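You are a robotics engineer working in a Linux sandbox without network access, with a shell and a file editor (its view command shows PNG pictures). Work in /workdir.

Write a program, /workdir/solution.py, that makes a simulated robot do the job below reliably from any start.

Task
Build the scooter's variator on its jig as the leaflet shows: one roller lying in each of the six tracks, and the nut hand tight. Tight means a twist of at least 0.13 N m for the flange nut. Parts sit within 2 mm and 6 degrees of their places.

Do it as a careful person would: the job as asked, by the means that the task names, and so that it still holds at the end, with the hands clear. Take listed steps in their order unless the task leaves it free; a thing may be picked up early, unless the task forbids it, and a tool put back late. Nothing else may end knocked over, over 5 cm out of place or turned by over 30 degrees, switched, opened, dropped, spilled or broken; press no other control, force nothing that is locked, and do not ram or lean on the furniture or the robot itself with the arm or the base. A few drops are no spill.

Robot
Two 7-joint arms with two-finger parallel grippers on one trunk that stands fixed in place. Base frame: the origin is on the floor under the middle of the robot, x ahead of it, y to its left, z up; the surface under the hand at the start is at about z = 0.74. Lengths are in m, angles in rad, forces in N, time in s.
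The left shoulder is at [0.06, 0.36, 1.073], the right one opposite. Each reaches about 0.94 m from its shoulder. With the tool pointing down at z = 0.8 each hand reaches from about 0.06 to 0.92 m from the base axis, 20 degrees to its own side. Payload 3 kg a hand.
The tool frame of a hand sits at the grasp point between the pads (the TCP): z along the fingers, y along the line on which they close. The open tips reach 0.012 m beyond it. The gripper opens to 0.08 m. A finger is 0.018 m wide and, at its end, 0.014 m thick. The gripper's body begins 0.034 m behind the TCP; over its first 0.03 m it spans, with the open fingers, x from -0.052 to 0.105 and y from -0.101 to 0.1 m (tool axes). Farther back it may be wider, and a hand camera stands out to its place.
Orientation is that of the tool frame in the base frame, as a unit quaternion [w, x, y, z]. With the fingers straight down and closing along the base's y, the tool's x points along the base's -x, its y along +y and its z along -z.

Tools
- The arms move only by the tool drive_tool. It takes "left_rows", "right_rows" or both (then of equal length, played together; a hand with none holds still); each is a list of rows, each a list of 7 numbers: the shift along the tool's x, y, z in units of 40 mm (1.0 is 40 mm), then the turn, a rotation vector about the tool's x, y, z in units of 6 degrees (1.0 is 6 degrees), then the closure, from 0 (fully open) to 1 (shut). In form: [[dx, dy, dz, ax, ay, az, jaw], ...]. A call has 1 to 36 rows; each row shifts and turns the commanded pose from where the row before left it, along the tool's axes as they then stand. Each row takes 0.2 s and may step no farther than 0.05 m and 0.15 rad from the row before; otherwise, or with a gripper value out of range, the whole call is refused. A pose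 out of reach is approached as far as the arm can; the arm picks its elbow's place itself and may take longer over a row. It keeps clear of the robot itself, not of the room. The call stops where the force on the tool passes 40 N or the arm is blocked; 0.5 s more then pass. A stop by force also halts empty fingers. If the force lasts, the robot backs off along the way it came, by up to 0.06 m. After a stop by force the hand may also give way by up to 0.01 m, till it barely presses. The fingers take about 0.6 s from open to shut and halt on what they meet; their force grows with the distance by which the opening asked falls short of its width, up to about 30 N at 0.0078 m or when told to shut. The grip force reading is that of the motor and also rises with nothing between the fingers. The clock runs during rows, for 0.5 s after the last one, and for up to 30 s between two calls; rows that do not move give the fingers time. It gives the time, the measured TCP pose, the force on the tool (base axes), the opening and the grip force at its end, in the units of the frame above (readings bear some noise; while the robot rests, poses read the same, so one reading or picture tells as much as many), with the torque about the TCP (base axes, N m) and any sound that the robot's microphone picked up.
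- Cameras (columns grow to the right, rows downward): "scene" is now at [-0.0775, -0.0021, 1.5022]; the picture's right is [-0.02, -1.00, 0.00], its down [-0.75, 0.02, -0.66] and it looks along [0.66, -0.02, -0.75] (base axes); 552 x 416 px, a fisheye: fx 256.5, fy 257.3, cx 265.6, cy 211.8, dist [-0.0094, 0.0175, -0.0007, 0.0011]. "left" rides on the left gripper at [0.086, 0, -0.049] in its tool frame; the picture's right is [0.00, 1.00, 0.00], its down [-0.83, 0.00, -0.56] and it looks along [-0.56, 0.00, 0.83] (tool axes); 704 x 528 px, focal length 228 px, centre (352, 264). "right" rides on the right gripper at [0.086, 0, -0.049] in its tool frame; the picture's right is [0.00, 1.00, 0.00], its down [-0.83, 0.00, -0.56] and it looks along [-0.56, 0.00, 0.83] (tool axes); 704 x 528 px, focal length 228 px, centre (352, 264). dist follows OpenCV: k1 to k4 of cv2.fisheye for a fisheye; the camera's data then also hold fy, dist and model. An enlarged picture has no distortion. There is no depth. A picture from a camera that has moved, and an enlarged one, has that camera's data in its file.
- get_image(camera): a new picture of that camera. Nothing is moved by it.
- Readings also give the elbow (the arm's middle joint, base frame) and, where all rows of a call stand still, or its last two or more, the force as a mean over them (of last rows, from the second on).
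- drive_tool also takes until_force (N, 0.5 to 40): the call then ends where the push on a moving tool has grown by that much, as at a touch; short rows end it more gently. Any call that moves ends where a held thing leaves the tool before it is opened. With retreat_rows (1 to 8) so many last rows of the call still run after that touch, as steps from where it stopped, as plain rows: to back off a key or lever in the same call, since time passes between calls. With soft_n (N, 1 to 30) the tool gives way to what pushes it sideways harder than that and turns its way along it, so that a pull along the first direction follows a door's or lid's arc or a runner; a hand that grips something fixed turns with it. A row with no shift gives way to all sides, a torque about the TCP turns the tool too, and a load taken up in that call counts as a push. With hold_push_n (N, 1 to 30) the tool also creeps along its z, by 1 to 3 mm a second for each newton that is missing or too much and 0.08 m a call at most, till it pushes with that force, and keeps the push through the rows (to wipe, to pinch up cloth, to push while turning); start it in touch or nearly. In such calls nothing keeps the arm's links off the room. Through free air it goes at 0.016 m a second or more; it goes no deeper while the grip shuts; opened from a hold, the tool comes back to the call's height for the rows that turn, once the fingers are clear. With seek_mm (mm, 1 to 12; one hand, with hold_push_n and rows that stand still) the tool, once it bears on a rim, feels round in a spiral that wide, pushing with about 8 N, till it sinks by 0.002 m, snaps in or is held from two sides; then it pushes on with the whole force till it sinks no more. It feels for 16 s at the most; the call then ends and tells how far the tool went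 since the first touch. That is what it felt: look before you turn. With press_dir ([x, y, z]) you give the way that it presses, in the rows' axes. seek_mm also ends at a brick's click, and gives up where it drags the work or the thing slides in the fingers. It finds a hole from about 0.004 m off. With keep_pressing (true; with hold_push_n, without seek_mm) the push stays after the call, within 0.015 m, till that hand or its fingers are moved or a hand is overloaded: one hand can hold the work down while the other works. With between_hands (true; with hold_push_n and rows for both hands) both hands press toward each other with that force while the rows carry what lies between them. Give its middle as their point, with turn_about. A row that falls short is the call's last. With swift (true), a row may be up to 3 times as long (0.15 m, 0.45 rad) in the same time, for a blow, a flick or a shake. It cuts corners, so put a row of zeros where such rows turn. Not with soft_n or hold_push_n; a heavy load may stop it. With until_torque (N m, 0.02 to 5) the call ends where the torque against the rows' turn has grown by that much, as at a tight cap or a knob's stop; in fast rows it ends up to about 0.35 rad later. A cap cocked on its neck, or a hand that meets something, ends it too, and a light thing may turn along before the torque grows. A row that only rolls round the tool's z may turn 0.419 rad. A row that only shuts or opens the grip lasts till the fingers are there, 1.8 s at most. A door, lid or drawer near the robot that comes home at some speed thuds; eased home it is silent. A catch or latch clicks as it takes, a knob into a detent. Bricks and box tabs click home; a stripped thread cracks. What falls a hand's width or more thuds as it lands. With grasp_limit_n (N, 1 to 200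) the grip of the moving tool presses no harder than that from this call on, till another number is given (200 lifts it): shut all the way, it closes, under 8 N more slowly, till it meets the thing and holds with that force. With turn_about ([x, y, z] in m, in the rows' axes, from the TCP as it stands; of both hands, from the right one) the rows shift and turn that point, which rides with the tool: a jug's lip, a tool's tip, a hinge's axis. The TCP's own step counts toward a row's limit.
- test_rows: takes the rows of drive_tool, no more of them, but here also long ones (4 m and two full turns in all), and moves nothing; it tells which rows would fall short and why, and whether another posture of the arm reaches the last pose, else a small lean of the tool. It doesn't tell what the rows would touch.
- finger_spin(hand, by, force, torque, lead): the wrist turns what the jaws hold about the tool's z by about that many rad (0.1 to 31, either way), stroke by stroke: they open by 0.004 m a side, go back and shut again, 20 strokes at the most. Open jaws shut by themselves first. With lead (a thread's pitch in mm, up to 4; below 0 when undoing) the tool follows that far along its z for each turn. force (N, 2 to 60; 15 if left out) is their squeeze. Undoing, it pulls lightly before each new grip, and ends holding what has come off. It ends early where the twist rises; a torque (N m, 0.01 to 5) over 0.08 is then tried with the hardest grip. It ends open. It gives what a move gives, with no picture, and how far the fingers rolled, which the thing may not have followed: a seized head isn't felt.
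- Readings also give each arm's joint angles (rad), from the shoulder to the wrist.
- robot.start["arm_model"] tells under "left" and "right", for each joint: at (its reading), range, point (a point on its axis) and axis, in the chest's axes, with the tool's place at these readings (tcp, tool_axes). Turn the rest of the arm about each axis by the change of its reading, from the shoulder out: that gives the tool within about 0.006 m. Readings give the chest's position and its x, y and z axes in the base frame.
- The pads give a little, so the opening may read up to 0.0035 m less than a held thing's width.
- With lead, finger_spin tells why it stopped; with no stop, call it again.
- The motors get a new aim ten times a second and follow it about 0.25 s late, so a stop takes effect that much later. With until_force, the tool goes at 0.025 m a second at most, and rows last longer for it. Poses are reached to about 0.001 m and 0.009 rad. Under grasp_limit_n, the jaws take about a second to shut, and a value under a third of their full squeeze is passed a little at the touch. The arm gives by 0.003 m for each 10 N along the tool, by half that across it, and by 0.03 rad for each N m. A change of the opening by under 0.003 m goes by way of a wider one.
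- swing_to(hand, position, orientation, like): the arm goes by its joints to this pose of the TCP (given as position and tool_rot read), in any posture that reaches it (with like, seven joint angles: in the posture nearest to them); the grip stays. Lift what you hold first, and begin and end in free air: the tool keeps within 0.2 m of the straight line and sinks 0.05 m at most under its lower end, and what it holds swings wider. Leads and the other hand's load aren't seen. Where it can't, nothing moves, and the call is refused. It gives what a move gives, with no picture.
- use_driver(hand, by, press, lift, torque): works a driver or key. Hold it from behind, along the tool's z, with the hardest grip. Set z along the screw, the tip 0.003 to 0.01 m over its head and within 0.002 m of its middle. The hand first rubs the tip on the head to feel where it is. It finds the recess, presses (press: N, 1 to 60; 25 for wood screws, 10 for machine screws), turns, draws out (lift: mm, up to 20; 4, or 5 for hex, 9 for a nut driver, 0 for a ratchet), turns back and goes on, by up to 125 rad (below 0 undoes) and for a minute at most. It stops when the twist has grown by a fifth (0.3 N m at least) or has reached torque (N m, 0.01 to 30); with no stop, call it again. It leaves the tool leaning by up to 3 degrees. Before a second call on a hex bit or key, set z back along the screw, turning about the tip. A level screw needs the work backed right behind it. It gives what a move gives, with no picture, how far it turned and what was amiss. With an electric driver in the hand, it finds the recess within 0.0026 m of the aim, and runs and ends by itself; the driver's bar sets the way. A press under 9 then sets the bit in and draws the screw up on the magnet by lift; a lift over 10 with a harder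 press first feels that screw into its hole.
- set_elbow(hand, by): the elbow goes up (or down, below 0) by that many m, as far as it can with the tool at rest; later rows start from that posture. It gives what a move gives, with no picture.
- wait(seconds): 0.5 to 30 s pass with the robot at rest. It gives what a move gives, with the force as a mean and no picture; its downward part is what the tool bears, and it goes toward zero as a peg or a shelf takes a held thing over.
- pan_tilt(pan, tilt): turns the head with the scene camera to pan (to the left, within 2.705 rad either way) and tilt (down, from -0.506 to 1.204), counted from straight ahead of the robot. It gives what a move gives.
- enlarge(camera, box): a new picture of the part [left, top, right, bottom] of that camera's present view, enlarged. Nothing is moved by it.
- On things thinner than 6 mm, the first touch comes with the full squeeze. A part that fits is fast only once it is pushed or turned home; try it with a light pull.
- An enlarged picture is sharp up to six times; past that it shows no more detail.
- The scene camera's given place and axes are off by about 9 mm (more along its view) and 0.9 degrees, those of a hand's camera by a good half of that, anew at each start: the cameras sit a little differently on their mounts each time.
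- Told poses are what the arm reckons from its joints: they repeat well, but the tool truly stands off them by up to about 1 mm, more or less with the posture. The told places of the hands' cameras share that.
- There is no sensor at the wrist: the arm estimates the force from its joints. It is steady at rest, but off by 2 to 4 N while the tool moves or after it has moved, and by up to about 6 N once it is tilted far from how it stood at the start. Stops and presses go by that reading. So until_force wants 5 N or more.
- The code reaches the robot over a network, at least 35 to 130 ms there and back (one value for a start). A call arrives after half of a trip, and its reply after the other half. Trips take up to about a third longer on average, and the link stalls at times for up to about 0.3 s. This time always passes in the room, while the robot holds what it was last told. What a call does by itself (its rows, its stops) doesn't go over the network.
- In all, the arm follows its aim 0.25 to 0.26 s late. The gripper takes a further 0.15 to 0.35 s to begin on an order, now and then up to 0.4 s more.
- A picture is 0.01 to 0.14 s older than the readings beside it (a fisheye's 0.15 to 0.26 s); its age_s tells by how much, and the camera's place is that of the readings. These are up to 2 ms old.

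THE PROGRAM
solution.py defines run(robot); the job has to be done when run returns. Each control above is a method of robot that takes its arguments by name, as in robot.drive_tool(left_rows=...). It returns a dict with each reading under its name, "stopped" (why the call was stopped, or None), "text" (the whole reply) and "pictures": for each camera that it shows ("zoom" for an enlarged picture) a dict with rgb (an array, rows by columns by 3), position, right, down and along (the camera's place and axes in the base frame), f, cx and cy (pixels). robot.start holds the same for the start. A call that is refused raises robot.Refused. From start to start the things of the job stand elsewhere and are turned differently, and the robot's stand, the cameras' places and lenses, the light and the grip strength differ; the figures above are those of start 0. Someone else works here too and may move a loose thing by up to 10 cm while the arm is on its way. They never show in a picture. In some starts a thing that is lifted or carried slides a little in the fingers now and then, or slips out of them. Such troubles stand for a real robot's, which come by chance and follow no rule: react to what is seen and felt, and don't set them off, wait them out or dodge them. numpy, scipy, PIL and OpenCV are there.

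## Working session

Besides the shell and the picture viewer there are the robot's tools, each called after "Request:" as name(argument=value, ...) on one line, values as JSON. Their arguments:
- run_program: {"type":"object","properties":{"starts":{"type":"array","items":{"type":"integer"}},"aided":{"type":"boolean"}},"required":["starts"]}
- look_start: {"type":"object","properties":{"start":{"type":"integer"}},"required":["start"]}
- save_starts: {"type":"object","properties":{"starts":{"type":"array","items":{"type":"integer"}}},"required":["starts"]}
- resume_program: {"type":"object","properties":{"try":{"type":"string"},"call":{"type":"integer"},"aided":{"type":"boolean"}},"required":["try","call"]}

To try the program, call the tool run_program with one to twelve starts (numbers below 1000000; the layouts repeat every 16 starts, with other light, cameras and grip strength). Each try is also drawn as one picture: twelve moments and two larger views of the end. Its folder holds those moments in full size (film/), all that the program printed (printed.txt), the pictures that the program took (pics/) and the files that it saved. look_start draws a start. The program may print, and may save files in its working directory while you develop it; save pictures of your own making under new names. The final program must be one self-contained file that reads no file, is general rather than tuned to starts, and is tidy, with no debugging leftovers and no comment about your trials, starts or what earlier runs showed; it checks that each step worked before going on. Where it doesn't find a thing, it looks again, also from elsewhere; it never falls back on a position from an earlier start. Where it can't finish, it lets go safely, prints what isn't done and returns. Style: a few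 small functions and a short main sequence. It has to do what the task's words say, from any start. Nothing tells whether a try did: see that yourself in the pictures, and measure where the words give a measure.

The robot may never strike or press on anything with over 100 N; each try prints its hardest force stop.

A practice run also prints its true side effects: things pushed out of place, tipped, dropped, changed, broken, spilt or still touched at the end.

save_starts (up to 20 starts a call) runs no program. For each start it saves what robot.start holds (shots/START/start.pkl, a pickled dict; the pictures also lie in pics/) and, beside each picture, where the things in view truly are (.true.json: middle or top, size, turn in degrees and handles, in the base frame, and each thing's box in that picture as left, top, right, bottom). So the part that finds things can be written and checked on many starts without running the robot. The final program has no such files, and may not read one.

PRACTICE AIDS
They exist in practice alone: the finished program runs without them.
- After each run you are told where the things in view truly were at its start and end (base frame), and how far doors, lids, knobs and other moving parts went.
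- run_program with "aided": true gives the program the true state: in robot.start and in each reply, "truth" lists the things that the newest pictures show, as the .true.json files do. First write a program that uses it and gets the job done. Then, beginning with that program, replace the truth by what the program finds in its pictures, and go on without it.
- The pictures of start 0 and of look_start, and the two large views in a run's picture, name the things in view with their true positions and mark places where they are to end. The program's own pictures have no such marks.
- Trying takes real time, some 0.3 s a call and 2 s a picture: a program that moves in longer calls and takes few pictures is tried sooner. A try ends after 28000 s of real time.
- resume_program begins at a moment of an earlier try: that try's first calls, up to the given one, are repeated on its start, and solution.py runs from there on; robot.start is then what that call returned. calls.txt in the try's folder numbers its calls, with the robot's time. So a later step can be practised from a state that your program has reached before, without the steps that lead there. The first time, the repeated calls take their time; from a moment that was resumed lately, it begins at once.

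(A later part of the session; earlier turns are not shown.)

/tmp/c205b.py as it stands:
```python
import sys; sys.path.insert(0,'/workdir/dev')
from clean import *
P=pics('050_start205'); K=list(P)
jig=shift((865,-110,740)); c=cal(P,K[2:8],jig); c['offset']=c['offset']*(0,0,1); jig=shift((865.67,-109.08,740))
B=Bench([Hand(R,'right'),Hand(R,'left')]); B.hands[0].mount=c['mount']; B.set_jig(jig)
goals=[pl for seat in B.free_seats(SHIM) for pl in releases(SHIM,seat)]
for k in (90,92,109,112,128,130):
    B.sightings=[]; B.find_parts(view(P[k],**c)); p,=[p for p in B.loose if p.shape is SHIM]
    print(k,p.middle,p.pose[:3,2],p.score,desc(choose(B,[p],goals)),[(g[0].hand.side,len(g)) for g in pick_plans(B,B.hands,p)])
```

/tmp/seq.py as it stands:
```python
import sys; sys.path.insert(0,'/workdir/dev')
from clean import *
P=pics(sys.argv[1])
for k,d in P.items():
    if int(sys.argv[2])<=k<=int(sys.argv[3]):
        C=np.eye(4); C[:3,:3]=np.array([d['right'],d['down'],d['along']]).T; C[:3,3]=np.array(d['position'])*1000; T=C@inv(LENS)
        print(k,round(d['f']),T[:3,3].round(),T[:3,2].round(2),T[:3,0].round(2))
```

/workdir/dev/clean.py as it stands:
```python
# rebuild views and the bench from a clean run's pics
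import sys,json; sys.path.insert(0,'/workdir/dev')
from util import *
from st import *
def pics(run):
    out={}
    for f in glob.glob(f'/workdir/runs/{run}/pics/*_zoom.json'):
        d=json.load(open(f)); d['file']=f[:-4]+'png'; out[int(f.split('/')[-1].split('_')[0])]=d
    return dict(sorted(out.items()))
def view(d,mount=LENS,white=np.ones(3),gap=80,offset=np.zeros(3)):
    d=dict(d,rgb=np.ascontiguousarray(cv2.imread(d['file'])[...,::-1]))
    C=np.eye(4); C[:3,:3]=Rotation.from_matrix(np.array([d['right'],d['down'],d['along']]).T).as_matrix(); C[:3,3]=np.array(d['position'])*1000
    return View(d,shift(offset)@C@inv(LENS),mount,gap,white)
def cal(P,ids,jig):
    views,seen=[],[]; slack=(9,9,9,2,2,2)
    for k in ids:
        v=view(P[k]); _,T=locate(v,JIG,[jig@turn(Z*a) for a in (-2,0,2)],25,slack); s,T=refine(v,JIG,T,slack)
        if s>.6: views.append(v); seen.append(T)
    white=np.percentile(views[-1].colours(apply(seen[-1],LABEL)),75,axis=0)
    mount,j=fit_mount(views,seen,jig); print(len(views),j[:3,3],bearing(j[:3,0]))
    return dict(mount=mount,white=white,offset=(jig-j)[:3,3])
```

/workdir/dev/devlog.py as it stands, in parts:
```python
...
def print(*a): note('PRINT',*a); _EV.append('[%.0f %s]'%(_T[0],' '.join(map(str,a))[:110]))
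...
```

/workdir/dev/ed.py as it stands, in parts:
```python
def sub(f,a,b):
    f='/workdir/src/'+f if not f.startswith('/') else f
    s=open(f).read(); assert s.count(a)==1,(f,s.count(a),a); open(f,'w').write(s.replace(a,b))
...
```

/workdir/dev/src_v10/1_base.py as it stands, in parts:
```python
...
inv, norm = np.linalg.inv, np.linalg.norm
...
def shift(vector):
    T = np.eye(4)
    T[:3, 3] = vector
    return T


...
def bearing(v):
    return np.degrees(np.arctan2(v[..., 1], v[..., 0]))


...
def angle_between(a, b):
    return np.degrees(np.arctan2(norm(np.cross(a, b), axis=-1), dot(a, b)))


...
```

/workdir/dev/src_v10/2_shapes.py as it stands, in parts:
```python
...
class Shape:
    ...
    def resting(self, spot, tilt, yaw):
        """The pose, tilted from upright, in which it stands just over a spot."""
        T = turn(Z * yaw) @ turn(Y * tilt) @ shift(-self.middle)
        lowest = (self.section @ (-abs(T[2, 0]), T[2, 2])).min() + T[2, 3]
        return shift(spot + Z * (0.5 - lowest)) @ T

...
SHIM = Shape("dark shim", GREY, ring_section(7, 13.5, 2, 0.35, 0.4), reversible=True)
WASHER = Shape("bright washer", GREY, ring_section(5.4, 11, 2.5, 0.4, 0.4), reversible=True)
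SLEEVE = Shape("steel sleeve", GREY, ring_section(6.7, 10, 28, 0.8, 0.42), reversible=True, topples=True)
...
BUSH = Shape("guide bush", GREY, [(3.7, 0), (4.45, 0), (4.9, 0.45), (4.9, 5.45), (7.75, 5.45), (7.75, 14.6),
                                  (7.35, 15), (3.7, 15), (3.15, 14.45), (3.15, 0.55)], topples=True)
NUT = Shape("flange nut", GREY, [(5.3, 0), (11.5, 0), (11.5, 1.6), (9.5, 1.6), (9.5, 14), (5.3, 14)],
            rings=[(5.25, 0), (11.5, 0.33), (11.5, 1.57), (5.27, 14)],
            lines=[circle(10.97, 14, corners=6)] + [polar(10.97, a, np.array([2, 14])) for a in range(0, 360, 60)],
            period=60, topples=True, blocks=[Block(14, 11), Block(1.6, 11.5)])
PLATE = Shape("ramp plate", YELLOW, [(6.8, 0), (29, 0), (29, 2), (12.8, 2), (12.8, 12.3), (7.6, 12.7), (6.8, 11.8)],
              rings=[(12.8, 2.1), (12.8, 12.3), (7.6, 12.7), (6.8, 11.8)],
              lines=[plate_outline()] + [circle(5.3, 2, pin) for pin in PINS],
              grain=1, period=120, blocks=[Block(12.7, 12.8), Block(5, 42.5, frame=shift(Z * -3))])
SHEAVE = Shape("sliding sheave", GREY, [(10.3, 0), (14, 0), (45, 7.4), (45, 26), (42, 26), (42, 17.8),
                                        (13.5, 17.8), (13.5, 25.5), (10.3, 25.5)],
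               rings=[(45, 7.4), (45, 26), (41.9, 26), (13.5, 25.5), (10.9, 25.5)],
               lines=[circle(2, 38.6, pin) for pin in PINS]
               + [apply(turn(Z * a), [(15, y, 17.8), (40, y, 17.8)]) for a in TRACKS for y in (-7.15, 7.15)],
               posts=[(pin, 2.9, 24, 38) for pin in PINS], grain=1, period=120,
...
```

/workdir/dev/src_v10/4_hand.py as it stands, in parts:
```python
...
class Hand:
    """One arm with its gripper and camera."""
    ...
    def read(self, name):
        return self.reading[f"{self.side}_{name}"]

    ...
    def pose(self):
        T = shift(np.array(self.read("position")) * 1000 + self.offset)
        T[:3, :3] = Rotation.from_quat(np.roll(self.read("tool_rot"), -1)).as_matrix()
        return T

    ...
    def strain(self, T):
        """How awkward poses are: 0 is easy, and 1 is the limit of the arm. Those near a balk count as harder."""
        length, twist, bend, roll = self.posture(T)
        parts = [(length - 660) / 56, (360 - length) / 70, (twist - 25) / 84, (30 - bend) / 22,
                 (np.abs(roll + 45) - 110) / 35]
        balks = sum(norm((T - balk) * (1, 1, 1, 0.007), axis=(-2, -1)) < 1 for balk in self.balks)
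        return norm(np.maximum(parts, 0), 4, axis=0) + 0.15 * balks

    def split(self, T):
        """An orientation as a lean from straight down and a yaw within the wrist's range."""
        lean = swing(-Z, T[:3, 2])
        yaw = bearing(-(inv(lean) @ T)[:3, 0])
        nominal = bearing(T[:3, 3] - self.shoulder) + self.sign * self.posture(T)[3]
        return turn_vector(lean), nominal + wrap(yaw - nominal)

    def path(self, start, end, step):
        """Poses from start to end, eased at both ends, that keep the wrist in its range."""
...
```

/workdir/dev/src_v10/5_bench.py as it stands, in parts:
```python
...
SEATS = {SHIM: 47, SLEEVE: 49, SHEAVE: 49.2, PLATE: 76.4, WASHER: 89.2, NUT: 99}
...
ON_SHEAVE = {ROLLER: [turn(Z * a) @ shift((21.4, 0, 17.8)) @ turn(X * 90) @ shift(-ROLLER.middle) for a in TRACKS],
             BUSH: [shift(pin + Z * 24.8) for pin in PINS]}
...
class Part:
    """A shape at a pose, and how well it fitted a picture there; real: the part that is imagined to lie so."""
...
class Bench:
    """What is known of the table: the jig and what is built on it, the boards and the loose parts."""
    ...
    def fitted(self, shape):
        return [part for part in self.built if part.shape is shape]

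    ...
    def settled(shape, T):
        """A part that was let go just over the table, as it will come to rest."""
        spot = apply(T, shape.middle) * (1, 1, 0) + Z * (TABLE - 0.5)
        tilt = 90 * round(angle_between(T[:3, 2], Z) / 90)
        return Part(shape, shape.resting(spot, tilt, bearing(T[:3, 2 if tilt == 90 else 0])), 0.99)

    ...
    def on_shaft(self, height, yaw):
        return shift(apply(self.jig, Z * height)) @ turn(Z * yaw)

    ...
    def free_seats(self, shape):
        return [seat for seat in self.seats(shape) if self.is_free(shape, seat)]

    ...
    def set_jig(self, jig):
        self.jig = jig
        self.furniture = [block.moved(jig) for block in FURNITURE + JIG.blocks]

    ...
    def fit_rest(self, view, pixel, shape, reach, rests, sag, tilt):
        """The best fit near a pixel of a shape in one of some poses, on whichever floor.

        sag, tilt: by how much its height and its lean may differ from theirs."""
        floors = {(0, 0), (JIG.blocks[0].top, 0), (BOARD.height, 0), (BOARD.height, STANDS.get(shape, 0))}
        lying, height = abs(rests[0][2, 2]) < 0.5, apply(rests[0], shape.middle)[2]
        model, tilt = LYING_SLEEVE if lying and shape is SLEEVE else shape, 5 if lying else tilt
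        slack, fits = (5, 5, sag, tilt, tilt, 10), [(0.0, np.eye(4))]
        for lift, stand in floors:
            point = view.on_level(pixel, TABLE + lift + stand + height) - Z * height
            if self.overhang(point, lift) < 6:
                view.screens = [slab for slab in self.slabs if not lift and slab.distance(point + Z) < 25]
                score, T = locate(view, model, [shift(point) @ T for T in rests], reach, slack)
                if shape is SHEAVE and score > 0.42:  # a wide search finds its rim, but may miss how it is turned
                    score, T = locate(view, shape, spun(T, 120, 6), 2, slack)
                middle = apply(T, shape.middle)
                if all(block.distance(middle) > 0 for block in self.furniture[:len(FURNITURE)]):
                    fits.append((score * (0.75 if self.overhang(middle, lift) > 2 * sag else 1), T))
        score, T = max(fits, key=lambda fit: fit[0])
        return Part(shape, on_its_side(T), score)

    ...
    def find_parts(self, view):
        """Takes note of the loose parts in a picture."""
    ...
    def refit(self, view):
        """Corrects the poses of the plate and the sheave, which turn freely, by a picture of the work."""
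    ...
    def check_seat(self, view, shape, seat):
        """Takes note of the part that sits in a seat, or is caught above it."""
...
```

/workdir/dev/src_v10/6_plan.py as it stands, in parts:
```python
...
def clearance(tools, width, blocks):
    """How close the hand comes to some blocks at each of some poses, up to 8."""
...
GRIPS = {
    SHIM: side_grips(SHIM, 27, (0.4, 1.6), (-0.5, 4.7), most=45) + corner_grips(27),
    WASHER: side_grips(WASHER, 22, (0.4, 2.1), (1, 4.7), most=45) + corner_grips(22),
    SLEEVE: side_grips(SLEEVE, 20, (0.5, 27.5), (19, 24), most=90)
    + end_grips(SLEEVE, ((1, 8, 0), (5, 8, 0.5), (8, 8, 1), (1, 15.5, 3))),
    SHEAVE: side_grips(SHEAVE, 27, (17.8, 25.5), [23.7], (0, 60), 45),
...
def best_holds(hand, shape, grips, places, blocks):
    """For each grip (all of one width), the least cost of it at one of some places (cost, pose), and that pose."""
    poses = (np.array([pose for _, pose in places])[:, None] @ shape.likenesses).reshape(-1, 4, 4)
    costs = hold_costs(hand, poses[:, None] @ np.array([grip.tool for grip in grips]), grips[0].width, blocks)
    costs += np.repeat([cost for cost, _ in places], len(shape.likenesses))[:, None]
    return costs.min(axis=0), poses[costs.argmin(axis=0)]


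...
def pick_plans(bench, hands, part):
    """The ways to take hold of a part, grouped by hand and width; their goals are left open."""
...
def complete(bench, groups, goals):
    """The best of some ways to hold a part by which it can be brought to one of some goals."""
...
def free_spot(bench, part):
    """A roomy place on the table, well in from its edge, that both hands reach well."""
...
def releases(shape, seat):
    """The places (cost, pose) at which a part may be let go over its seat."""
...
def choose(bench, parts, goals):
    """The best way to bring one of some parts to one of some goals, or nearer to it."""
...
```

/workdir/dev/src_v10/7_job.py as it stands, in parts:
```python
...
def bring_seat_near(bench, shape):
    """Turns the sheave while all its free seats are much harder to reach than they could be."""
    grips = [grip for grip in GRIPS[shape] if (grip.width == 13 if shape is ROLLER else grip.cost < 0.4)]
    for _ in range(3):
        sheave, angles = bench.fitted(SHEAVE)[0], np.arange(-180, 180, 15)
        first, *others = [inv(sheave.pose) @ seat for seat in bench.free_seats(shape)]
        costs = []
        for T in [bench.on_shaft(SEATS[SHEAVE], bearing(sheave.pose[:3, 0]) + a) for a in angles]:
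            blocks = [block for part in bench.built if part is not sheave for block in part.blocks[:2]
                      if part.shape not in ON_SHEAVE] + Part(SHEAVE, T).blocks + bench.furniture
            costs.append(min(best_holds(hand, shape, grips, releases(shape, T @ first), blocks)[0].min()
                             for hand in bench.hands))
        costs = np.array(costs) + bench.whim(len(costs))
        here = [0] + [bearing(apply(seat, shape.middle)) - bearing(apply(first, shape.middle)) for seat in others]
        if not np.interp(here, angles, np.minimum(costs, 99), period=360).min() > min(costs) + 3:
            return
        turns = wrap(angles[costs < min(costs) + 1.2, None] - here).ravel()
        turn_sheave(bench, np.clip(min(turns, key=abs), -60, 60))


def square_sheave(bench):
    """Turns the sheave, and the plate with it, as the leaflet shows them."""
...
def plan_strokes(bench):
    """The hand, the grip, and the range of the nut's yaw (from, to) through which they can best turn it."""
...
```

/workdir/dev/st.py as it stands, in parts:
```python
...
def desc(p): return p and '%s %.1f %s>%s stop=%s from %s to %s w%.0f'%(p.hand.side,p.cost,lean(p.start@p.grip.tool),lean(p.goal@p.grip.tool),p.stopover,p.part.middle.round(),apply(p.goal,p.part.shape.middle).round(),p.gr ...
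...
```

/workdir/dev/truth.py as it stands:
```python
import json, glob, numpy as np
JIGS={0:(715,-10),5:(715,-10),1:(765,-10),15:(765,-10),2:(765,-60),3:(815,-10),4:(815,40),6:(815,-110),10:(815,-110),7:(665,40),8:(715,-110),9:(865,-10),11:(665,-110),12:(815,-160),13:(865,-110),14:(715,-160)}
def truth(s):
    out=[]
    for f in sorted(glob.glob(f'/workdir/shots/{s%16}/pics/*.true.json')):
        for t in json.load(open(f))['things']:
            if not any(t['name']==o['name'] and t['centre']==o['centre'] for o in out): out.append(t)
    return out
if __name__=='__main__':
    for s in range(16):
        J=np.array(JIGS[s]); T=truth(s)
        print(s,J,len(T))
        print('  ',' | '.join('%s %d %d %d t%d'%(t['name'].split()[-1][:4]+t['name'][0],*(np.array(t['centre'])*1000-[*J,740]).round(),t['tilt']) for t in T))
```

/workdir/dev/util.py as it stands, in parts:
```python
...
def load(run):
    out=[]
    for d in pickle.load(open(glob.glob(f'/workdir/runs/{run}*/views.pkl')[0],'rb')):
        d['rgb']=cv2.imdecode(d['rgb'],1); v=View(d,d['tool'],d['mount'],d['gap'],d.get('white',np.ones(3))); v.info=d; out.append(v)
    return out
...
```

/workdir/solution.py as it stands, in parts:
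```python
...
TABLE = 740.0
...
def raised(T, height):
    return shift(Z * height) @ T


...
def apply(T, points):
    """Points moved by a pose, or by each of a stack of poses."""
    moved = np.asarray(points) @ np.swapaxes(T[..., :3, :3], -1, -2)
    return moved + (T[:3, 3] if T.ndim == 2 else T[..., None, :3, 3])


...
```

View /tmp/m.png

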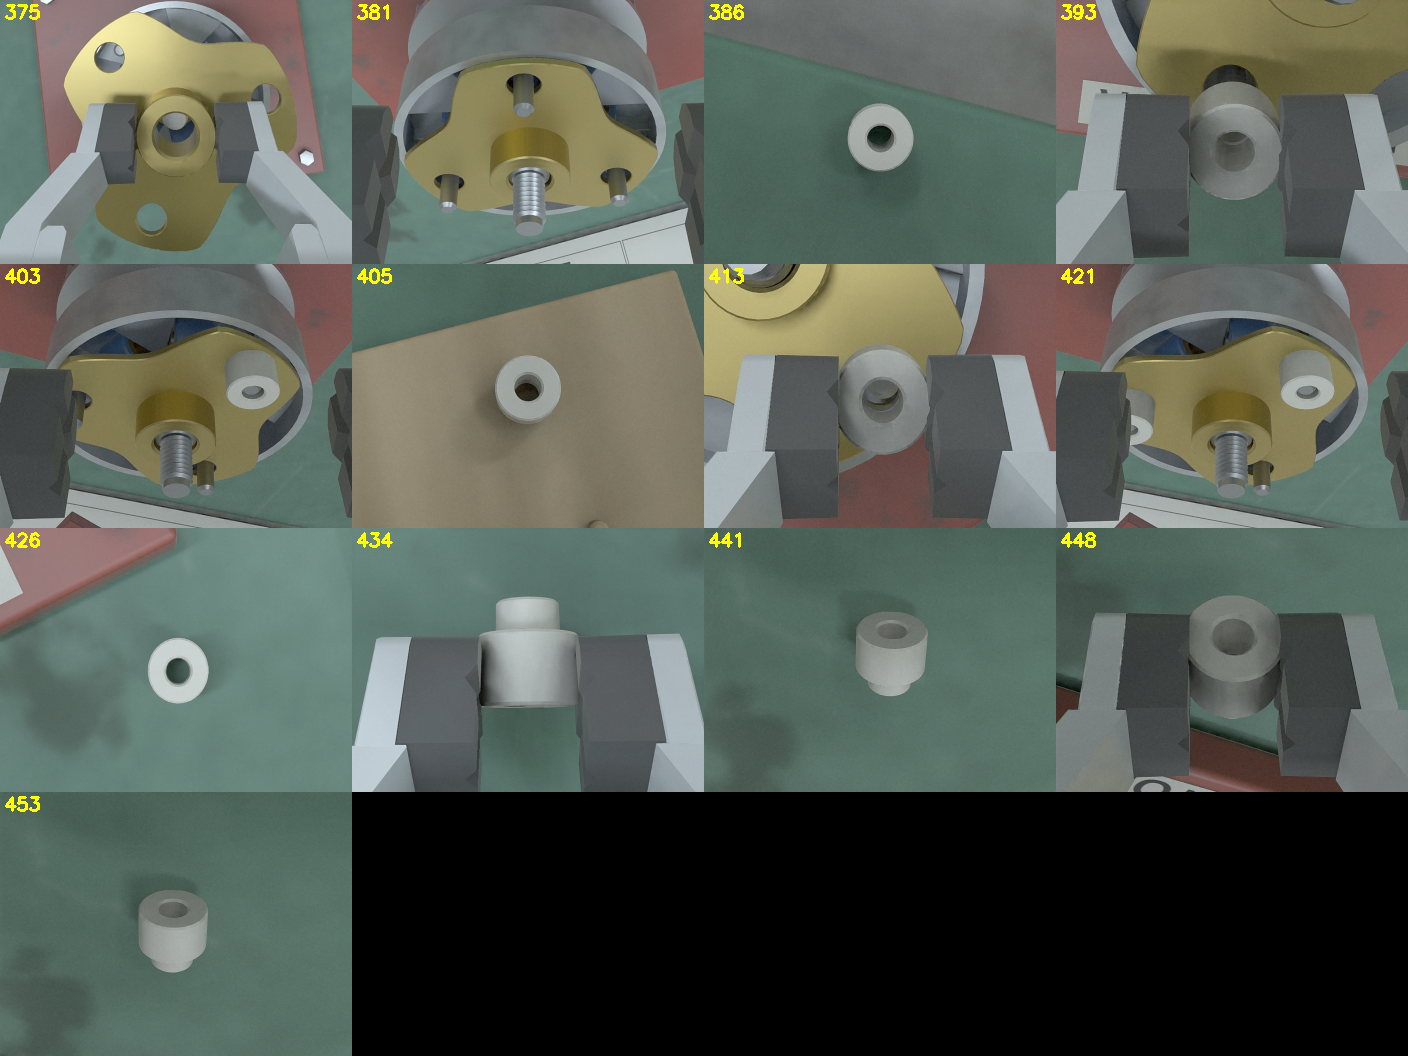

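```bash
cd /workdir; export OMP_NUM_THREADS=1; cat > /tmp/c201.py <<'E'
import sys; sys.path.insert(0,'/workdir/dev')
from clean import *
P=pics('050_start201'); K=list(P)
jig=shift((865,-10,740)); c=cal(P,K[2:8],jig); jig=shift(-c['offset']*(1,1,0))@jig; c['offset']=c['offset']*(0,0,1)
def mk(yaw=None):
    B=Bench([Hand(R,'right'),Hand(R,'left')]); B.hands[0].mount=c['mount']; B.set_jig(jig)
    B.built=[Part(s,B.on_shaft(SEATS[s],yaw if yaw is not None else -18)) for s in (SHIM,SLEEVE,SHEAVE,PLATE)]
    return B
if __name__=='__main__':
    best=[]
    for y in (0,40,80):
        B=mk(y); v=view(P[421],**c); B.refit(v)
        for seat in B.free_seats(BUSH): B.check_seat(v,BUSH,seat)
        print(y,bearing(B.fitted(SHEAVE)[0].pose[:3,0]),bearing(B.fitted(PLATE)[0].pose[:3,0]),[p.middle for p in B.fitted(BUSH)],[s[:3,3] for s in B.free_seats(BUSH)])
        if len(B.fitted(BUSH))==2: best=B
    B=best; B.find_parts(view(P[441],**c)); parts=[p for p in B.loose if p.shape is BUSH]; print([(p.middle,p.pose[:3,2]) for p in parts])
    goals=[pl for seat in B.free_seats(BUSH) for pl in releases(BUSH,seat)]
    print(desc(choose(B,parts,goals)))
    for g in pick_plans(B,B.hands,parts[0]): print(g[0].hand.side,len(g),desc(complete(B,[g],goals)))
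    shape=BUSH; bench=B
    grips = [grip for grip in GRIPS[shape] if grip.cost < 0.4]
    print([best_holds(h,BUSH,GRIPS[BUSH],goals,B.blocks())[0].min() for h in B.hands])
    sheave, angles = bench.fitted(SHEAVE)[0], np.arange(-180, 180, 15)
    first, *others = [inv(sheave.pose) @ seat for seat in bench.free_seats(shape)]
    costs = []
    for T in [bench.on_shaft(SEATS[SHEAVE], bearing(sheave.pose[:3, 0]) + a) for a in angles]:
        blocks = [block for part in bench.built if part is not sheave for block in part.blocks[:2] if part.shape not in ON_SHEAVE] + Part(SHEAVE, T).blocks + bench.furniture
        costs.append(min(best_holds(hand, shape, grips, releases(shape, T @ first), blocks)[0].min() for hand in bench.hands))
    print(dict(zip(angles.tolist(),np.round(costs,1).tolist())))
    bring_seat_near(B,BUSH)
E
python /tmp/c201.py; grep -n "^PLATE" -A8 src/2_shapes.py;  grep -n "self.blocks" -B1 -A3 src/2_shapes.py; grep -n "self.rests" -B1 -A6 src/2_shapes.py
```

```text
6 [865.36  -8.35 741.43] -0.06632742227453285
0 -3.843601940264334 0.0 [] [array([898.55, -10.31, 814.06]), array([851.07,  21.52, 814.09]), array([847.24, -35.51, 814.05])]
40 41.82634535514329 40.56653492072418 [array([832.57,   1.45, 822.86])] [array([890.25,  13.93, 814.02]), array([872.42, -40.37, 813.97])]
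80 74.16119573066511 80.0 [] [array([874.61,  23.64, 814.1 ]), array([833.61, -16.18, 814.08]), array([888.6 , -31.78, 814.05])]
153:PLATE = Shape("ramp plate", YELLOW, [(6.8, 0), (29, 0), (29, 2), (12.8, 2), (12.8, 12.3), (7.6, 12.7), (6.8, 11.8)],
154-              rings=[(12.8, 2.1), (12.8, 12.3), (7.6, 12.7), (6.8, 11.8)],
155-              lines=[plate_outline()] + [circle(5.3, 2, pin) for pin in PINS],
156-              grain=1, period=120, blocks=[Block(12.7, 12.8), Block(5, 42.5, frame=shift(Z * -3))])
157-SHEAVE = Shape("sliding sheave", GREY, [(10.3, 0), (14, 0), (45, 7.4), (45, 26), (42, 26), (42, 17.8),
158-                                        (13.5, 17.8), (13.5, 25.5), (10.3, 25.5)],
159-               rings=[(45, 7.4), (45, 26), (41.9, 26), (13.5, 25.5), (10.9, 25.5)],
160-               lines=[circle(2, 38.6, pin) for pin in PINS]
161-               + [apply(turn(Z * a), [(15, y, 17.8), (40, y, 17.8)]) for a in TRACKS for y in (-7.15, 7.15)],
68-        self.corners = np.vstack([circle(self.radius, z, corners=8) for z in (0, self.height)])
69:        self.blocks = blocks or [Block(self.height, self.radius)]
70-        rings = section if rings is None else rings
71-        lines = [circle(r, z) for r, z in rings if r > 0] + list(lines)
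72-        self.points, self.directions = strokes(lines, 2.5 * grain)
82-        step = 15 if period < 120 else 600 / self.radius / (period / 60)
83:        self.rests = [spun(np.eye(4), period, step)]
84-        if topples:
85:            self.rests.append([turn(Z * a) @ T for a in range(0, 180 if reversible else 360, 15)
86-                               for T in spun(lying, period, 20)])
87-        if topples and not reversible:
88:            self.rests.append(spun(flip, period, step))
89-        self.leanings = [[self.resting(Z * -0.5, tilt, yaw) @ T for yaw in range(0, 360, 30)
90-                          for T in spun(np.eye(4), period, 20)] for tilt in (20, 40)[:1 + (period < 120)]]
91-
92-    def resting(self, spot, tilt, yaw):
93-        """The pose, tilted from upright, in which it stands just over a spot."""
94-        T = turn(Z * yaw) @ turn(Y * tilt) @ shift(-self.middle)Traceback (most recent call last):
  File "/tmp/c201.py", line 16, in <module>
    B=best; B.find_parts(view(P[441],**c)); parts=[p for p in B.loose if p.shape is BUSH]; print([(p.middle,p.pose[:3,2]) for p in parts])
            ^^^^^^^^^^^^
AttributeError: 'list' object has no attribute 'find_parts'
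```

```bash
cd /workdir; export OMP_NUM_THREADS=1; python - <<'E'
s=open('/tmp/c201.py').read()
s=s.replace("for y in (0,40,80):","for y in (40,):").replace("if len(B.fitted(BUSH))==2: best=B","best=B; B.built.append(Part(BUSH,B.free_seats(BUSH)[1]))")
open('/tmp/c201.py','w').write(s)
E
python /tmp/c201.py
```

```text
6 [865.36  -8.35 741.43] -0.06632742227453285
40 41.82634535514329 40.56653492072418 [array([832.57,   1.45, 822.86])] [array([890.25,  13.93, 814.02]), array([872.42, -40.37, 813.97])]
[(array([720.17, -38.67, 747.86]), array([-0.88, -0.48, -0.  ]))]
right 23.6 0/-0>0/-0 stop=True from [720. -39. 748.] to [710.  -8. 748.] w16
right 92 None
left 99 None
[np.float64(inf), np.float64(inf)]
{-180: inf, -165: inf, -150: inf, -135: inf, -120: inf, -105: inf, -90: inf, -75: inf, -60: inf, -45: inf, -30: inf, -15: inf, 0: inf, 15: inf, 30: inf, 45: inf, 60: inf, 75: inf, 90: inf, 105: inf, 120: inf, 135: inf, 150: inf, 165: inf}
```

```bash
cd /workdir; export OMP_NUM_THREADS=1; python - <<'E'
s=open('/tmp/c201.py').read()
s+='''
    print([(p.shape.name,p.pose[:3,3],p.pose[:3,2]) for p in B.built], len(grips))
    T=bench.on_shaft(SEATS[SHEAVE], bearing(sheave.pose[:3, 0])+150); seat=T@first
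    tools=((seat@BUSH.likenesses)[:,None]@np.array([g.tool for g in grips])).reshape(-1,4,4)
    ok=angle_between(tools[:,:3,2],-Z)<62; tools=tools[ok]; st=B.hands[0].strain(tools); print(seat[:3,3],st.min(),(st<1).sum()); tools=tools[st<1]
    for b in [block for part in bench.built if part is not sheave for block in part.blocks[:2] if part.shape not in ON_SHEAVE] + Part(SHEAVE, T).blocks + bench.furniture:
        r=clearance(tools,15.5,[b])
        if r.min()<.05: print(b.top,b.radius,b.half,b.frame[:3,3],(r>.05).sum(),r.max())
'''
open('/tmp/c201.py','w').write(s)
E
python /tmp/c201.py
```

```text
6 [865.36  -8.35 741.43] -0.06632742227453285
40 41.82634535514329 40.56653492072418 [array([832.57,   1.45, 822.86])] [array([890.25,  13.93, 814.02]), array([872.42, -40.37, 813.97])]
[(array([720.17, -38.67, 747.86]), array([-0.88, -0.48, -0.  ]))]
right 23.6 0/-0>0/-0 stop=True from [720. -39. 748.] to [710.  -8. 748.] w16
right 92 None
left 99 None
[np.float64(inf), np.float64(inf)]
{-180: inf, -165: inf, -150: inf, -135: inf, -120: inf, -105: inf, -90: inf, -75: inf, -60: inf, -45: inf, -30: inf, -15: inf, 0: inf, 15: inf, 30: inf, 45: inf, 60: inf, 75: inf, 90: inf, 105: inf, 120: inf, 135: inf, 150: inf, 165: inf}
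[('dark shim', array([865.36,  -8.35, 787.  ]), array([0., 0., 1.])), ('steel sleeve', array([865.36,  -8.35, 789.  ]), array([0., 0., 1.])), ('sliding sheave', array([865.65,  -8.05, 789.21]), array([ 0., -0.,  1.])), ('ramp plate', array([866.53,  -7.79, 816.28]), array([-0., -0.,  1.])), ('guide bush', array([832.58,   1.47, 815.36]), array([-0., -0.,  1.])), ('guide bush', array([872.42, -40.37, 813.97]), array([ 0., -0.,  1.]))] 264
[833.06 -15.11 814.  ] 0.3313107699558844 312
28.0 10.0 (0.0, 0.0) [865.36  -8.35 789.  ] 308 8.0
12.7 12.8 (0.0, 0.0) [866.53  -7.79 816.28] 228 8.0
5 42.5 (0.0, 0.0) [866.53  -7.79 813.28] 0 -0.25210878869677344
25.5 13.5 (0.0, 0.0) [865.36  -8.35 789.2 ] 296 8.0
26 45 (0.0, 0.0) [865.36  -8.35 789.2 ] 118 2.7609374999999545
89 6.4 (0.0, 0.0) [865.36  -8.35 740.  ] 306 8.0
104.5 5 (0.0, 0.0) [865.36  -8.35 740.  ] 307 8.0
```

```bash
cd /workdir; export OMP_NUM_THREADS=1; cat dev/ed.py | head -20; cat dev/util.py | head -20; python - <<'E'
import sys; sys.path.insert(0,'/workdir/dev')
from ed import *
sub('5_bench.py',"""                middle = apply(T, shape.middle)
                if all(""","""                if shape.height < 3:  # a thin ring that seemed sunk into its floor would leave nothing to grip
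                    T = raised(T, max(TABLE + lift - apply(T, shape.corners)[:, 2].min(), 0))
                middle = apply(T, shape.middle)
                if all(""")
sub('7_job.py',"else grip.cost < 0.4)]","else grip.cost < 1.2)]")
E
cat src/[1-8]_*.py > solution.py; python /tmp/c205b.py; time python /tmp/c201.py | head -9
```

```text
def sub(f,a,b):
    f='/workdir/src/'+f if not f.startswith('/') else f
    s=open(f).read(); assert s.count(a)==1,(f,s.count(a),a); open(f,'w').write(s.replace(a,b))
def cut(f,a,b,new):
    f='/workdir/src/'+f if not f.startswith('/') else f
    s=open(f).read(); i=s.index(a); j=s.index(b,i) if b else len(s); open(f,'w').write(s[:i]+new+s[j:])
import glob, pickle, time, sys
SRC=''.join(open(f).read() for f in sorted(glob.glob('/workdir/src/[1-8]_*.py')))
exec(compile(SRC,'src','exec'))
SHAPES={x.name:x for x in list(ORDER)+[JIG,BOARD]}
np.set_printoptions(precision=2,suppress=True,linewidth=170)
def toolpose(pic,r,h,mode='b'):
    C=np.eye(4); C[:3,:3]=Rotation.from_matrix(np.array([pic['right'],pic['down'],pic['along']]).T).as_matrix(); C[:3,3]=np.array(pic['position'])*1000
    T=C@inv(LENS)
    return T if mode=='a' else placed(T,np.array(r[h+'_position'])*1000)
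def draw(view,items,gamma=0.7):
    im=np.ascontiguousarray((255*(view.rgb/view.rgb.max())**gamma).astype('u1')[...,::-1])
    for shape,T in items:
        for u,v in view.outline(shape,T)[1]:
            cv2.circle(im,(int(u*16),int(v*16)),14,(0,0,255),-1,cv2.LINE_AA,4)
    return im
def mont(ims,cols,w=704,out='/tmp/m.png'):
    ims=[cv2.resize(i,(w,w*3//4),interpolation=cv2.INTER_AREA) for i in ims]
    while len(ims)%cols: ims.append(np.zeros_like(ims[0]))
    cv2.imwrite(out,np.vstack([np.hstack(ims[i:i+cols]) for i in range(0,len(ims),cols)]))
def load(run):
6 [ 865.67 -109.08  740.94] 0.06722038789269341
90 [725.3  -34.18 741.01] [ 0. -0.  1.] 0.7695810636755295 right 13.3 20/20>20/20 stop=False from [725. -34. 741.] to [ 866. -109.  813.] w27 [('right', 10), ('left', 10)]
92 [725.29 -33.94 741.  ] [-0. -0.  1.] 0.8887248402224924 right 13.4 20/20>20/20 stop=False from [725. -34. 741.] to [ 866. -109.  813.] w27 [('right', 10), ('left', 10)]
109 [737.47 -47.48 741.03] [ 0. -0.  1.] 0.7313512034989996 right 13.3 20/20>20/20 stop=False from [737. -47. 741.] to [ 866. -109.  813.] w27 [('right', 10), ('left', 10)]
112 [738.02 -47.49 741.17] [-0. -0.  1.] 0.8898123337017944 right 13.0 20/20>20/20 stop=False from [738. -47. 741.] to [ 866. -109.  813.] w27 [('right', 10), ('left', 10)]
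128 [751.16 -62.77 741.02] [ 0. -0.  1.] 0.7301860576295087 right 13.4 20/20>20/20 stop=False from [751. -63. 741.] to [ 866. -109.  813.] w27 [('right', 10), ('left', 5)]
130 [750.97 -62.76 741.  ] [-0. -0.  1.] 0.8856340005040874 right 13.4 20/20>20/20 stop=False from [751. -63. 741.] to [ 866. -109.  813.] w27 [('right', 10), ('left', 5)]
6 [865.36  -8.35 741.43] -0.06632742227453285
40 41.82634535514329 40.56653492072418 [array([832.57,   1.45, 822.86])] [array([890.25,  13.93, 814.02]), array([872.42, -40.37, 813.97])]
[(array([720.17, -38.67, 747.86]), array([-0.88, -0.48, -0.  ]))]
right 23.6 0/-0>0/-0 stop=True from [720. -39. 748.] to [710.  -8. 748.] w16
right 92 None
left 99 None
[np.float64(inf), np.float64(inf)]
{-180: inf, -165: inf, -150: inf, -135: inf, -120: inf, -105: inf, -90: inf, -75: inf, -60: inf, -45: inf, -30: inf, -15: inf, 0: inf, 15: inf, 30: inf, 45: inf, 60: inf, 75: inf, 90: inf, 105: inf, 120: inf, 135: inf, 150: inf, 165: inf}
   turn 60.0
real	0m9.551s
user	0m9.325s
sys	0m0.181s
```

```bash
cd /workdir; export OMP_NUM_THREADS=1; python - <<'E'
import sys; sys.path.insert(0,'/workdir/dev')
from ed import *
sub('5_bench.py',"""                    T = raised(T, max(TABLE + lift - apply(T, shape.corners)[:, 2].min(), 0))
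""","""                    floor = max([TABLE] + [slab.summit for slab in self.slabs if slab.top == lift])
                    T = raised(T, max(floor - apply(T, shape.corners)[:, 2].min(), 0))
""")
E
python - <<'E'
import json,glob
for s in range(16):
    f=glob.glob(f'/workdir/shots/{s}/pics/*scene*.true.json')
    if not f: print(s,None); continue
    d=json.load(open(f[0]))
    d=d if isinstance(d,list) else d.get('things',d)
    if s==0: print(d[0] if isinstance(d,list) else list(d.items())[0])
    print(s,[(t['name'],t.get('middle') or t.get('top'),t.get('turn') or t.get('turn_deg')) for t in d if 'jig' in t['name']] if isinstance(d,list) else '')
E
for r in runs/*_start189 runs/*_start173 runs/*_start157 runs/*_start141; do echo $r; cat $r/printed.txt | head -5; done; python /tmp/seq.py 046_start189 70 120
```

```text
{'name': 'dark shim', 'centre': [0.554, 0.353, 0.763], 'size': [0.027, 0.026, 0.002], 'yaw': -86.0, 'tilt': 0, 'foot_top_z': [0.762, 0.764]}
0 []
1 []
2 []
3 []
4 []
5 []
6 []
7 []
8 []
9 []
10 []
11 []
12 []
13 []
14 []
15 []
runs/046_start189
Setback: the sliding sheave has slipped out of the fingers.
Setback: the guide bush has slipped out of the fingers.
runs/045_start173
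sim 928 real 1539 cpu 148 stage-shim [139 Setback: the dark shim has slipped out of the fingers.] [216 Setback: the fingers missed the steel sleeve.] shove [352 Setback: no steel sleeve is to be seen.] [442 Setback: no steel sleeve is to be seen.] [543 Setback: no steel sleeve is to be seen.] [633 Setback: no steel sleeve is to be seen.] [735 Setback: no steel sleeve is to be seen.] [823 Setback: no steel sleeve is to be seen.] [925 Setback: no steel sleeve is to be seen.] [925 Not done: the nut is not tight; parts not built in: steel sleeve (1), sliding sheave (1), roller (6), ramp pla]
runs/042_start157
sim 1225 real 2365 cpu 71 stage-shim [170 Setback: the steel sleeve has slipped out of the fingers.] stage-sheave [253 Setback: the sliding sheave has slipped out of the fingers.] stage-sheave turn turn turn turn stage-roller stage-plate nudge-plate turn nudge-bush turn turn turn turn turn stage-nut
runs/042_start141
sim 1338 real 2552 cpu 103 stage-shim shove [229 Setback: something is in the way of the fingers at the steel sleeve.] shove stage-sheave [362 Setback: the sliding sheave has slipped out of the fingers.] stage-sheave turn turn turn turn turn stage-roller stage-plate turn turn turn turn turn stage-nut
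70 516 [731. 417. 960.] [-0. -0. -1.] [-1.  0.  0.]
71 924 [731. 417. 960.] [-0. -0. -1.] [-1.  0.  0.]
73 1193 [729. 265. 835.] [ 0. -0. -1.] [-0.97  0.26 -0.  ]
81 1363 [724. -36. 776.] [ 0.01  0.   -1.  ] [-0.71  0.71 -0.  ]
90 1103 [716. -18. 814.] [ 0.17 -0.29 -0.94] [ 0.47 -0.81  0.34]
97 1326 [ 869. -110.  864.] [ 0.34  0.01 -0.94] [0.94 0.03 0.34]
105 1113 [ 818. -135.  897.] [ 0.  0. -1.] [-0.95 -0.3  -0.  ]
107 1264 [606. 150. 813.] [ 0.77 -0.03 -0.64] [ 0.64 -0.03  0.77]
115 1364 [ 860. -116.  873.] [ 0.43  0.45 -0.79] [-0.54 -0.58 -0.62]
```

```bash
cd /workdir; export OMP_NUM_THREADS=1; python - <<'E'
import json,glob
for s in range(16):
    f=glob.glob(f'/workdir/shots/{s}/pics/*scene*.true.json')
    d=json.load(open(f[0]))
    d=d if isinstance(d,list) else d.get('things',d)
    if s==0: print([t['name'] for t in d])
    print(s,[(t['name'],t.get('centre'),t.get('yaw')) for t in d if any(k in t['name'] for k in ('shaft','stub','fixed','place'))])
E
cat dev/t_plan.py | head -40
```

```text
['dark shim', 'steel sleeve', 'sliding sheave', 'ramp plate', 'bright washer', 'roller weight', 'roller weight', 'roller weight', 'roller weight', 'roller weight', 'roller weight', 'guide bush', 'guide bush', 'guide bush', 'flange nut', 'roller board']
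0 []
1 []
2 []
3 []
4 []
5 []
6 []
7 []
8 []
9 []
10 []
11 []
12 []
13 []
14 []
15 []
import sys; sys.path.insert(0,'/workdir/dev')
import time; t0=time.time()
from util import *
from truth import *
from multiprocessing import Pool
print('import',time.time()-t0,{k.name:len(v) for k,v in GRIPS.items()})
class R: start={f'{s}_{k}':v for s in ('left','right') for k,v in (('position',[.4,0,1]),('tool_rot',[0,0,1,0]))}
def lean(T): return '%.0f/%.0f'%(angle_between(T[:3,2],-Z),np.degrees(np.arcsin(T[2,0])))
def scene(s):
    f=f'/tmp/scene{s}.pkl'
    B=Bench([Hand(R,'right'),Hand(R,'left')]); names={x.name:x for x in list(ORDER)+[BOARD]}
    try: J,bo,si=pickle.load(open(f,'rb'))
    except Exception:
        V,J=tiles(s); J=raised(J['right'],740-J['right'][2,3]); B.set_jig(J)
        wide=[v for v in V if 1/v.scale(v.info['point'])>0.7]
        for v in wide: B.find_board(v,1 if v.info['side']=='left' else -1)
        rc=B.recognise; B.recognise=lambda v,*a:(lambda p:(p.score>.66 and p.shape.period==120 and B.sightings.append(p),p)[1])(rc(v,*a))
        for v in V:
            if v not in wide: B.find_parts(v)
        bo={k:p.pose for k,p in B.boards.items()}; si=[(p.shape.name,p.pose,p.score) for p in B.loose]; pickle.dump((J,bo,si),open(f,'wb'))
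    B.set_jig(J); B.boards={k:Part(BOARD,T) for k,T in bo.items()}; B.sightings=[Part(names[n],T,sc) for n,T,sc in si]
    return B
def fake_turn(B,angle):
    sh,=B.fitted(SHEAVE); B.move_built(sh,sh.pose@turn(Z*angle),ROTOR); B.log.append('T%.0f'%angle)
import util; util.turn_sheave=fake_turn
def one(s):
    B=scene(s); out=['== %d'%s]; B.log=[]
    for shape in [x for x in ORDER for _ in range(ORDER[x])]:
        t0=time.process_time(); line=shape.name.split()[-1][:4]; B.log=[]
        if shape in ON_SHEAVE: bring_seat_near(B,shape); line+=''.join(B.log)
        t1=time.process_time()-t0
        goals=[g for seat in B.free_seats(shape) for g in releases(shape,seat)]
        p=None
        for k in range(4):
            parts=[p for p in B.loose if p.shape is shape]
            if not parts: line+=' none'; break
            p=choose(B,parts,goals)
            if not p: line+=' SHOVE %.0f'%plan_shove(B,parts[0])[0]; B.forget(parts[0].middle,1); break
            line+=' %s%.0f %s>%s'%(p.hand.side[0],p.cost,lean(p.start@p.grip.tool),lean(p.goal@p.grip.tool))+' PINCH'*bool(p.grip.cost==0 and p.grip.width==2*shape.radius+1)
            B.forget(p.part.middle,1)
```

```bash
cd /workdir; export OMP_NUM_THREADS=1; python - <<'E'
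import pickle,numpy as np
for s in range(16):
    try:
        J,bo,si=pickle.load(open(f'/tmp/scene{s}.pkl','rb')); print(s,J[:3,3].round(),round(np.degrees(np.arctan2(J[1,0],J[0,0]))),len(si))
    except Exception as e: print(s,e)
E
sed -n 40,70p dev/t_plan.py
```

```text
0 [715. -10. 740.] 0 15
1 [765.  -9. 740.] 0 15
2 [765. -59. 740.] 0 15
3 [815.  -9. 740.] 0 15
4 [815.  40. 740.] 0 15
5 [715. -10. 740.] 0 15
6 [ 814. -110.  740.] 0 15
7 [665.  40. 740.] 0 15
8 [ 715. -109.  740.] 0 15
9 [865.  -9. 740.] 0 15
10 [ 814. -109.  740.] 0 15
11 [ 665. -111.  740.] 0 15
12 [ 815. -158.  740.] 0 15
13 [ 865. -110.  740.] 0 15
14 [ 716. -160.  740.] 0 15
15 [765. -10. 740.] 0 14
            B.forget(p.part.middle,1)
            if not p.stopover: break
            line+=' STAGE(t%.0f)'%angle_between(p.goal[:3,2],Z); B.sightings.append(B.settled(shape,p.goal))
        g=p.goal if p else goals[0][1]
        seat=min(B.free_seats(shape),key=lambda T:norm(apply(T,shape.middle)-apply(g,shape.middle)))
        if shape is ROLLER: line+=" up%.1f"%(apply(g,shape.middle)-apply(seat,shape.middle))[2]+(" g%.1f,%.1f"%tuple(apply(inv(p.grip.tool),shape.middle)[[0,2]]) if p else "")
        if shape is SHEAVE: seat=placed(g,seat[:3,3])
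        B.built.append(Part(shape,seat)); t=time.process_time()-t0; out+=[line+(' %.0f/%.0fs'%(t1,t) if t>4 else '')]*bool(not p or p.cost>8 or k>0 or shape is ROLLER or B.log)
    h,g,m,l=plan_strokes(B); out.append('strokes %s %d..%d tip %.0f'%(h.side,m,l,np.degrees(np.arcsin(g.tool[2,0]))))
    return ' | '.join(out)
if __name__=='__main__':
    for o in Pool(2).imap(one,[int(a) for a in sys.argv[1:]] or range(16)): print(o,flush=True)
```

```bash
cd /workdir; export OMP_NUM_THREADS=1; cat > /tmp/sweep.py <<'E'
import sys; sys.path.insert(0,'/workdir/dev')
from util import *
import util
class R: start={f'{s}_{k}':v for s in ('left','right') for k,v in (('position',[.4,0,1]),('tool_rot',[0,0,1,0]))}
def lean(T): return '%.0f/%.0f'%(angle_between(T[:3,2],-Z),np.degrees(np.arcsin(T[2,0])))
log=[]
util.go=lambda *a,**k:None; util.let_go=lambda *a,**k:None; util.view_work=lambda *a,**k:None
Hand.set_gap=lambda *a,**k:None; Hand.feel=lambda *a,**k:0; Hand.follow=lambda *a,**k:None
real=turn_sheave
def ts(B,a): log.append('T%.0f'%a); real(B,a)
util.turn_sheave=ts
def stage(B,shape,tilt=0):
    p=Part(shape,np.eye(4)); spot=free_spot(B,p); B.sightings=[B.settled(shape,shape.resting(spot,tilt,0))]
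    goals=[g for seat in B.free_seats(shape) for g in releases(shape,seat)]
    pl=complete(B,pick_plans(B,B.hands,B.sightings[0]),goals); B.sightings=[]
    log.append(shape.name.split()[-1][:4]+(' %s%.0f'%(pl.hand.side[0],pl.cost) if pl else ' NONE'))
    g=pl.goal if pl else goals[0][1]
    return min(B.free_seats(shape),key=lambda T:norm(apply(T,shape.middle)-apply(g,shape.middle)))
rng=np.random.default_rng(int(sys.argv[1]))
for xy in eval(sys.argv[2]):
  for yaw in eval(sys.argv[3]):
    log.clear(); t0=time.time()
    B=Bench([Hand(R,'right'),Hand(R,'left')]); B.set_jig(shift((*(xy+rng.uniform(-2,2,2)),740)))
    dz=rng.choice([-.5,.3,.8]); n=lambda z:shift((*rng.normal(0,.5,2),z))
    B.built=[Part(s,n(z)@B.on_shaft(SEATS[s],yaw)) for s,z in ((SHIM,0),(SLEEVE,rng.uniform(-.5,.5)),(SHEAVE,rng.uniform(-.5,.5)),(PLATE,dz))]
    try:
        for k in range(3):
            bring_seat_near(B,BUSH); B.built.append(Part(BUSH,n(rng.uniform(0,2))@stage(B,BUSH)))
        square_sheave(B)
        B.built.append(Part(WASHER,stage(B,WASHER))); B.built.append(Part(NUT,stage(B,NUT)))
        h,g,m,l=plan_strokes(B); log.append('strokes %s %d'%(h.side[0],m-l))
    except Mishap as e: log.append('MISHAP '+str(e))
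    print(xy,yaw,dz,' | '.join(log),'%.0fs'%(time.time()-t0),flush=True)
E
timeout 280 python /tmp/sweep.py 0 "[(865,-10),(865,-110)]" "range(0,120,20)"
```

```text
(865, -10) 0 -0.5 bush r6 | bush l7 | T-60 | T-60 | bush r6 | T-58 | wash r16 | nut r8 | strokes r 70 7s
(865, -10) 20 -0.5 bush l7 | T-30 | bush r6 | T-60 | T-60 | bush r6 | T-48 | wash r16 | nut r8 | strokes r 70 8s
(865, -10) 40 -0.5 bush l6 | T-45 | bush r6 | T-60 | T-60 | bush r6 | T-53 | wash r16 | nut r8 | strokes r 70 9s
(865, -10) 60 0.8 bush r6 | T60 | bush l9 | T-60 | T-60 | bush r8 | T-58 | wash r16 | nut r8 | strokes r 70 9s
(865, -10) 80 0.8 bush r6 | T60 | bush l7 | T60 | T60 | bush l7 | T42 | wash r16 | nut r8 | strokes r 70 10s
(865, -10) 100 0.8 bush r7 | T45 | bush l7 | T60 | T60 | bush l7 | T37 | wash r16 | nut r8 | strokes r 70 10s
(865, -110) 0 -0.5 bush r5 | bush r6 | T-60 | bush r7 | T2 | wash r13 | nut r5 | strokes r 70 7s
(865, -110) 20 0.3 bush r5 | bush r7 | T60 | T60 | bush r5 | T42 | wash r13 | nut r5 | strokes r 70 8s
(865, -110) 40 -0.5 bush r4 | bush r7 | T60 | T30 | bush r5 | T52 | wash r13 | nut r5 | strokes r 70 7s
(865, -110) 60 0.8 bush r4 | T-60 | bush r6 | T-60 | T-60 | bush r6 | T-58 | wash r13 | nut r5 | strokes r 70 8s
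(865, -110) 80 -0.5 bush r4 | bush r7 | T60 | bush r5 | T42 | wash r13 | nut r5 | strokes r 70 5s
(865, -110) 100 0.8 bush r5 | T45 | bush r5 | T60 | T60 | bush r5 | T37 | wash r13 | nut r5 | strokes r 70 9s
```

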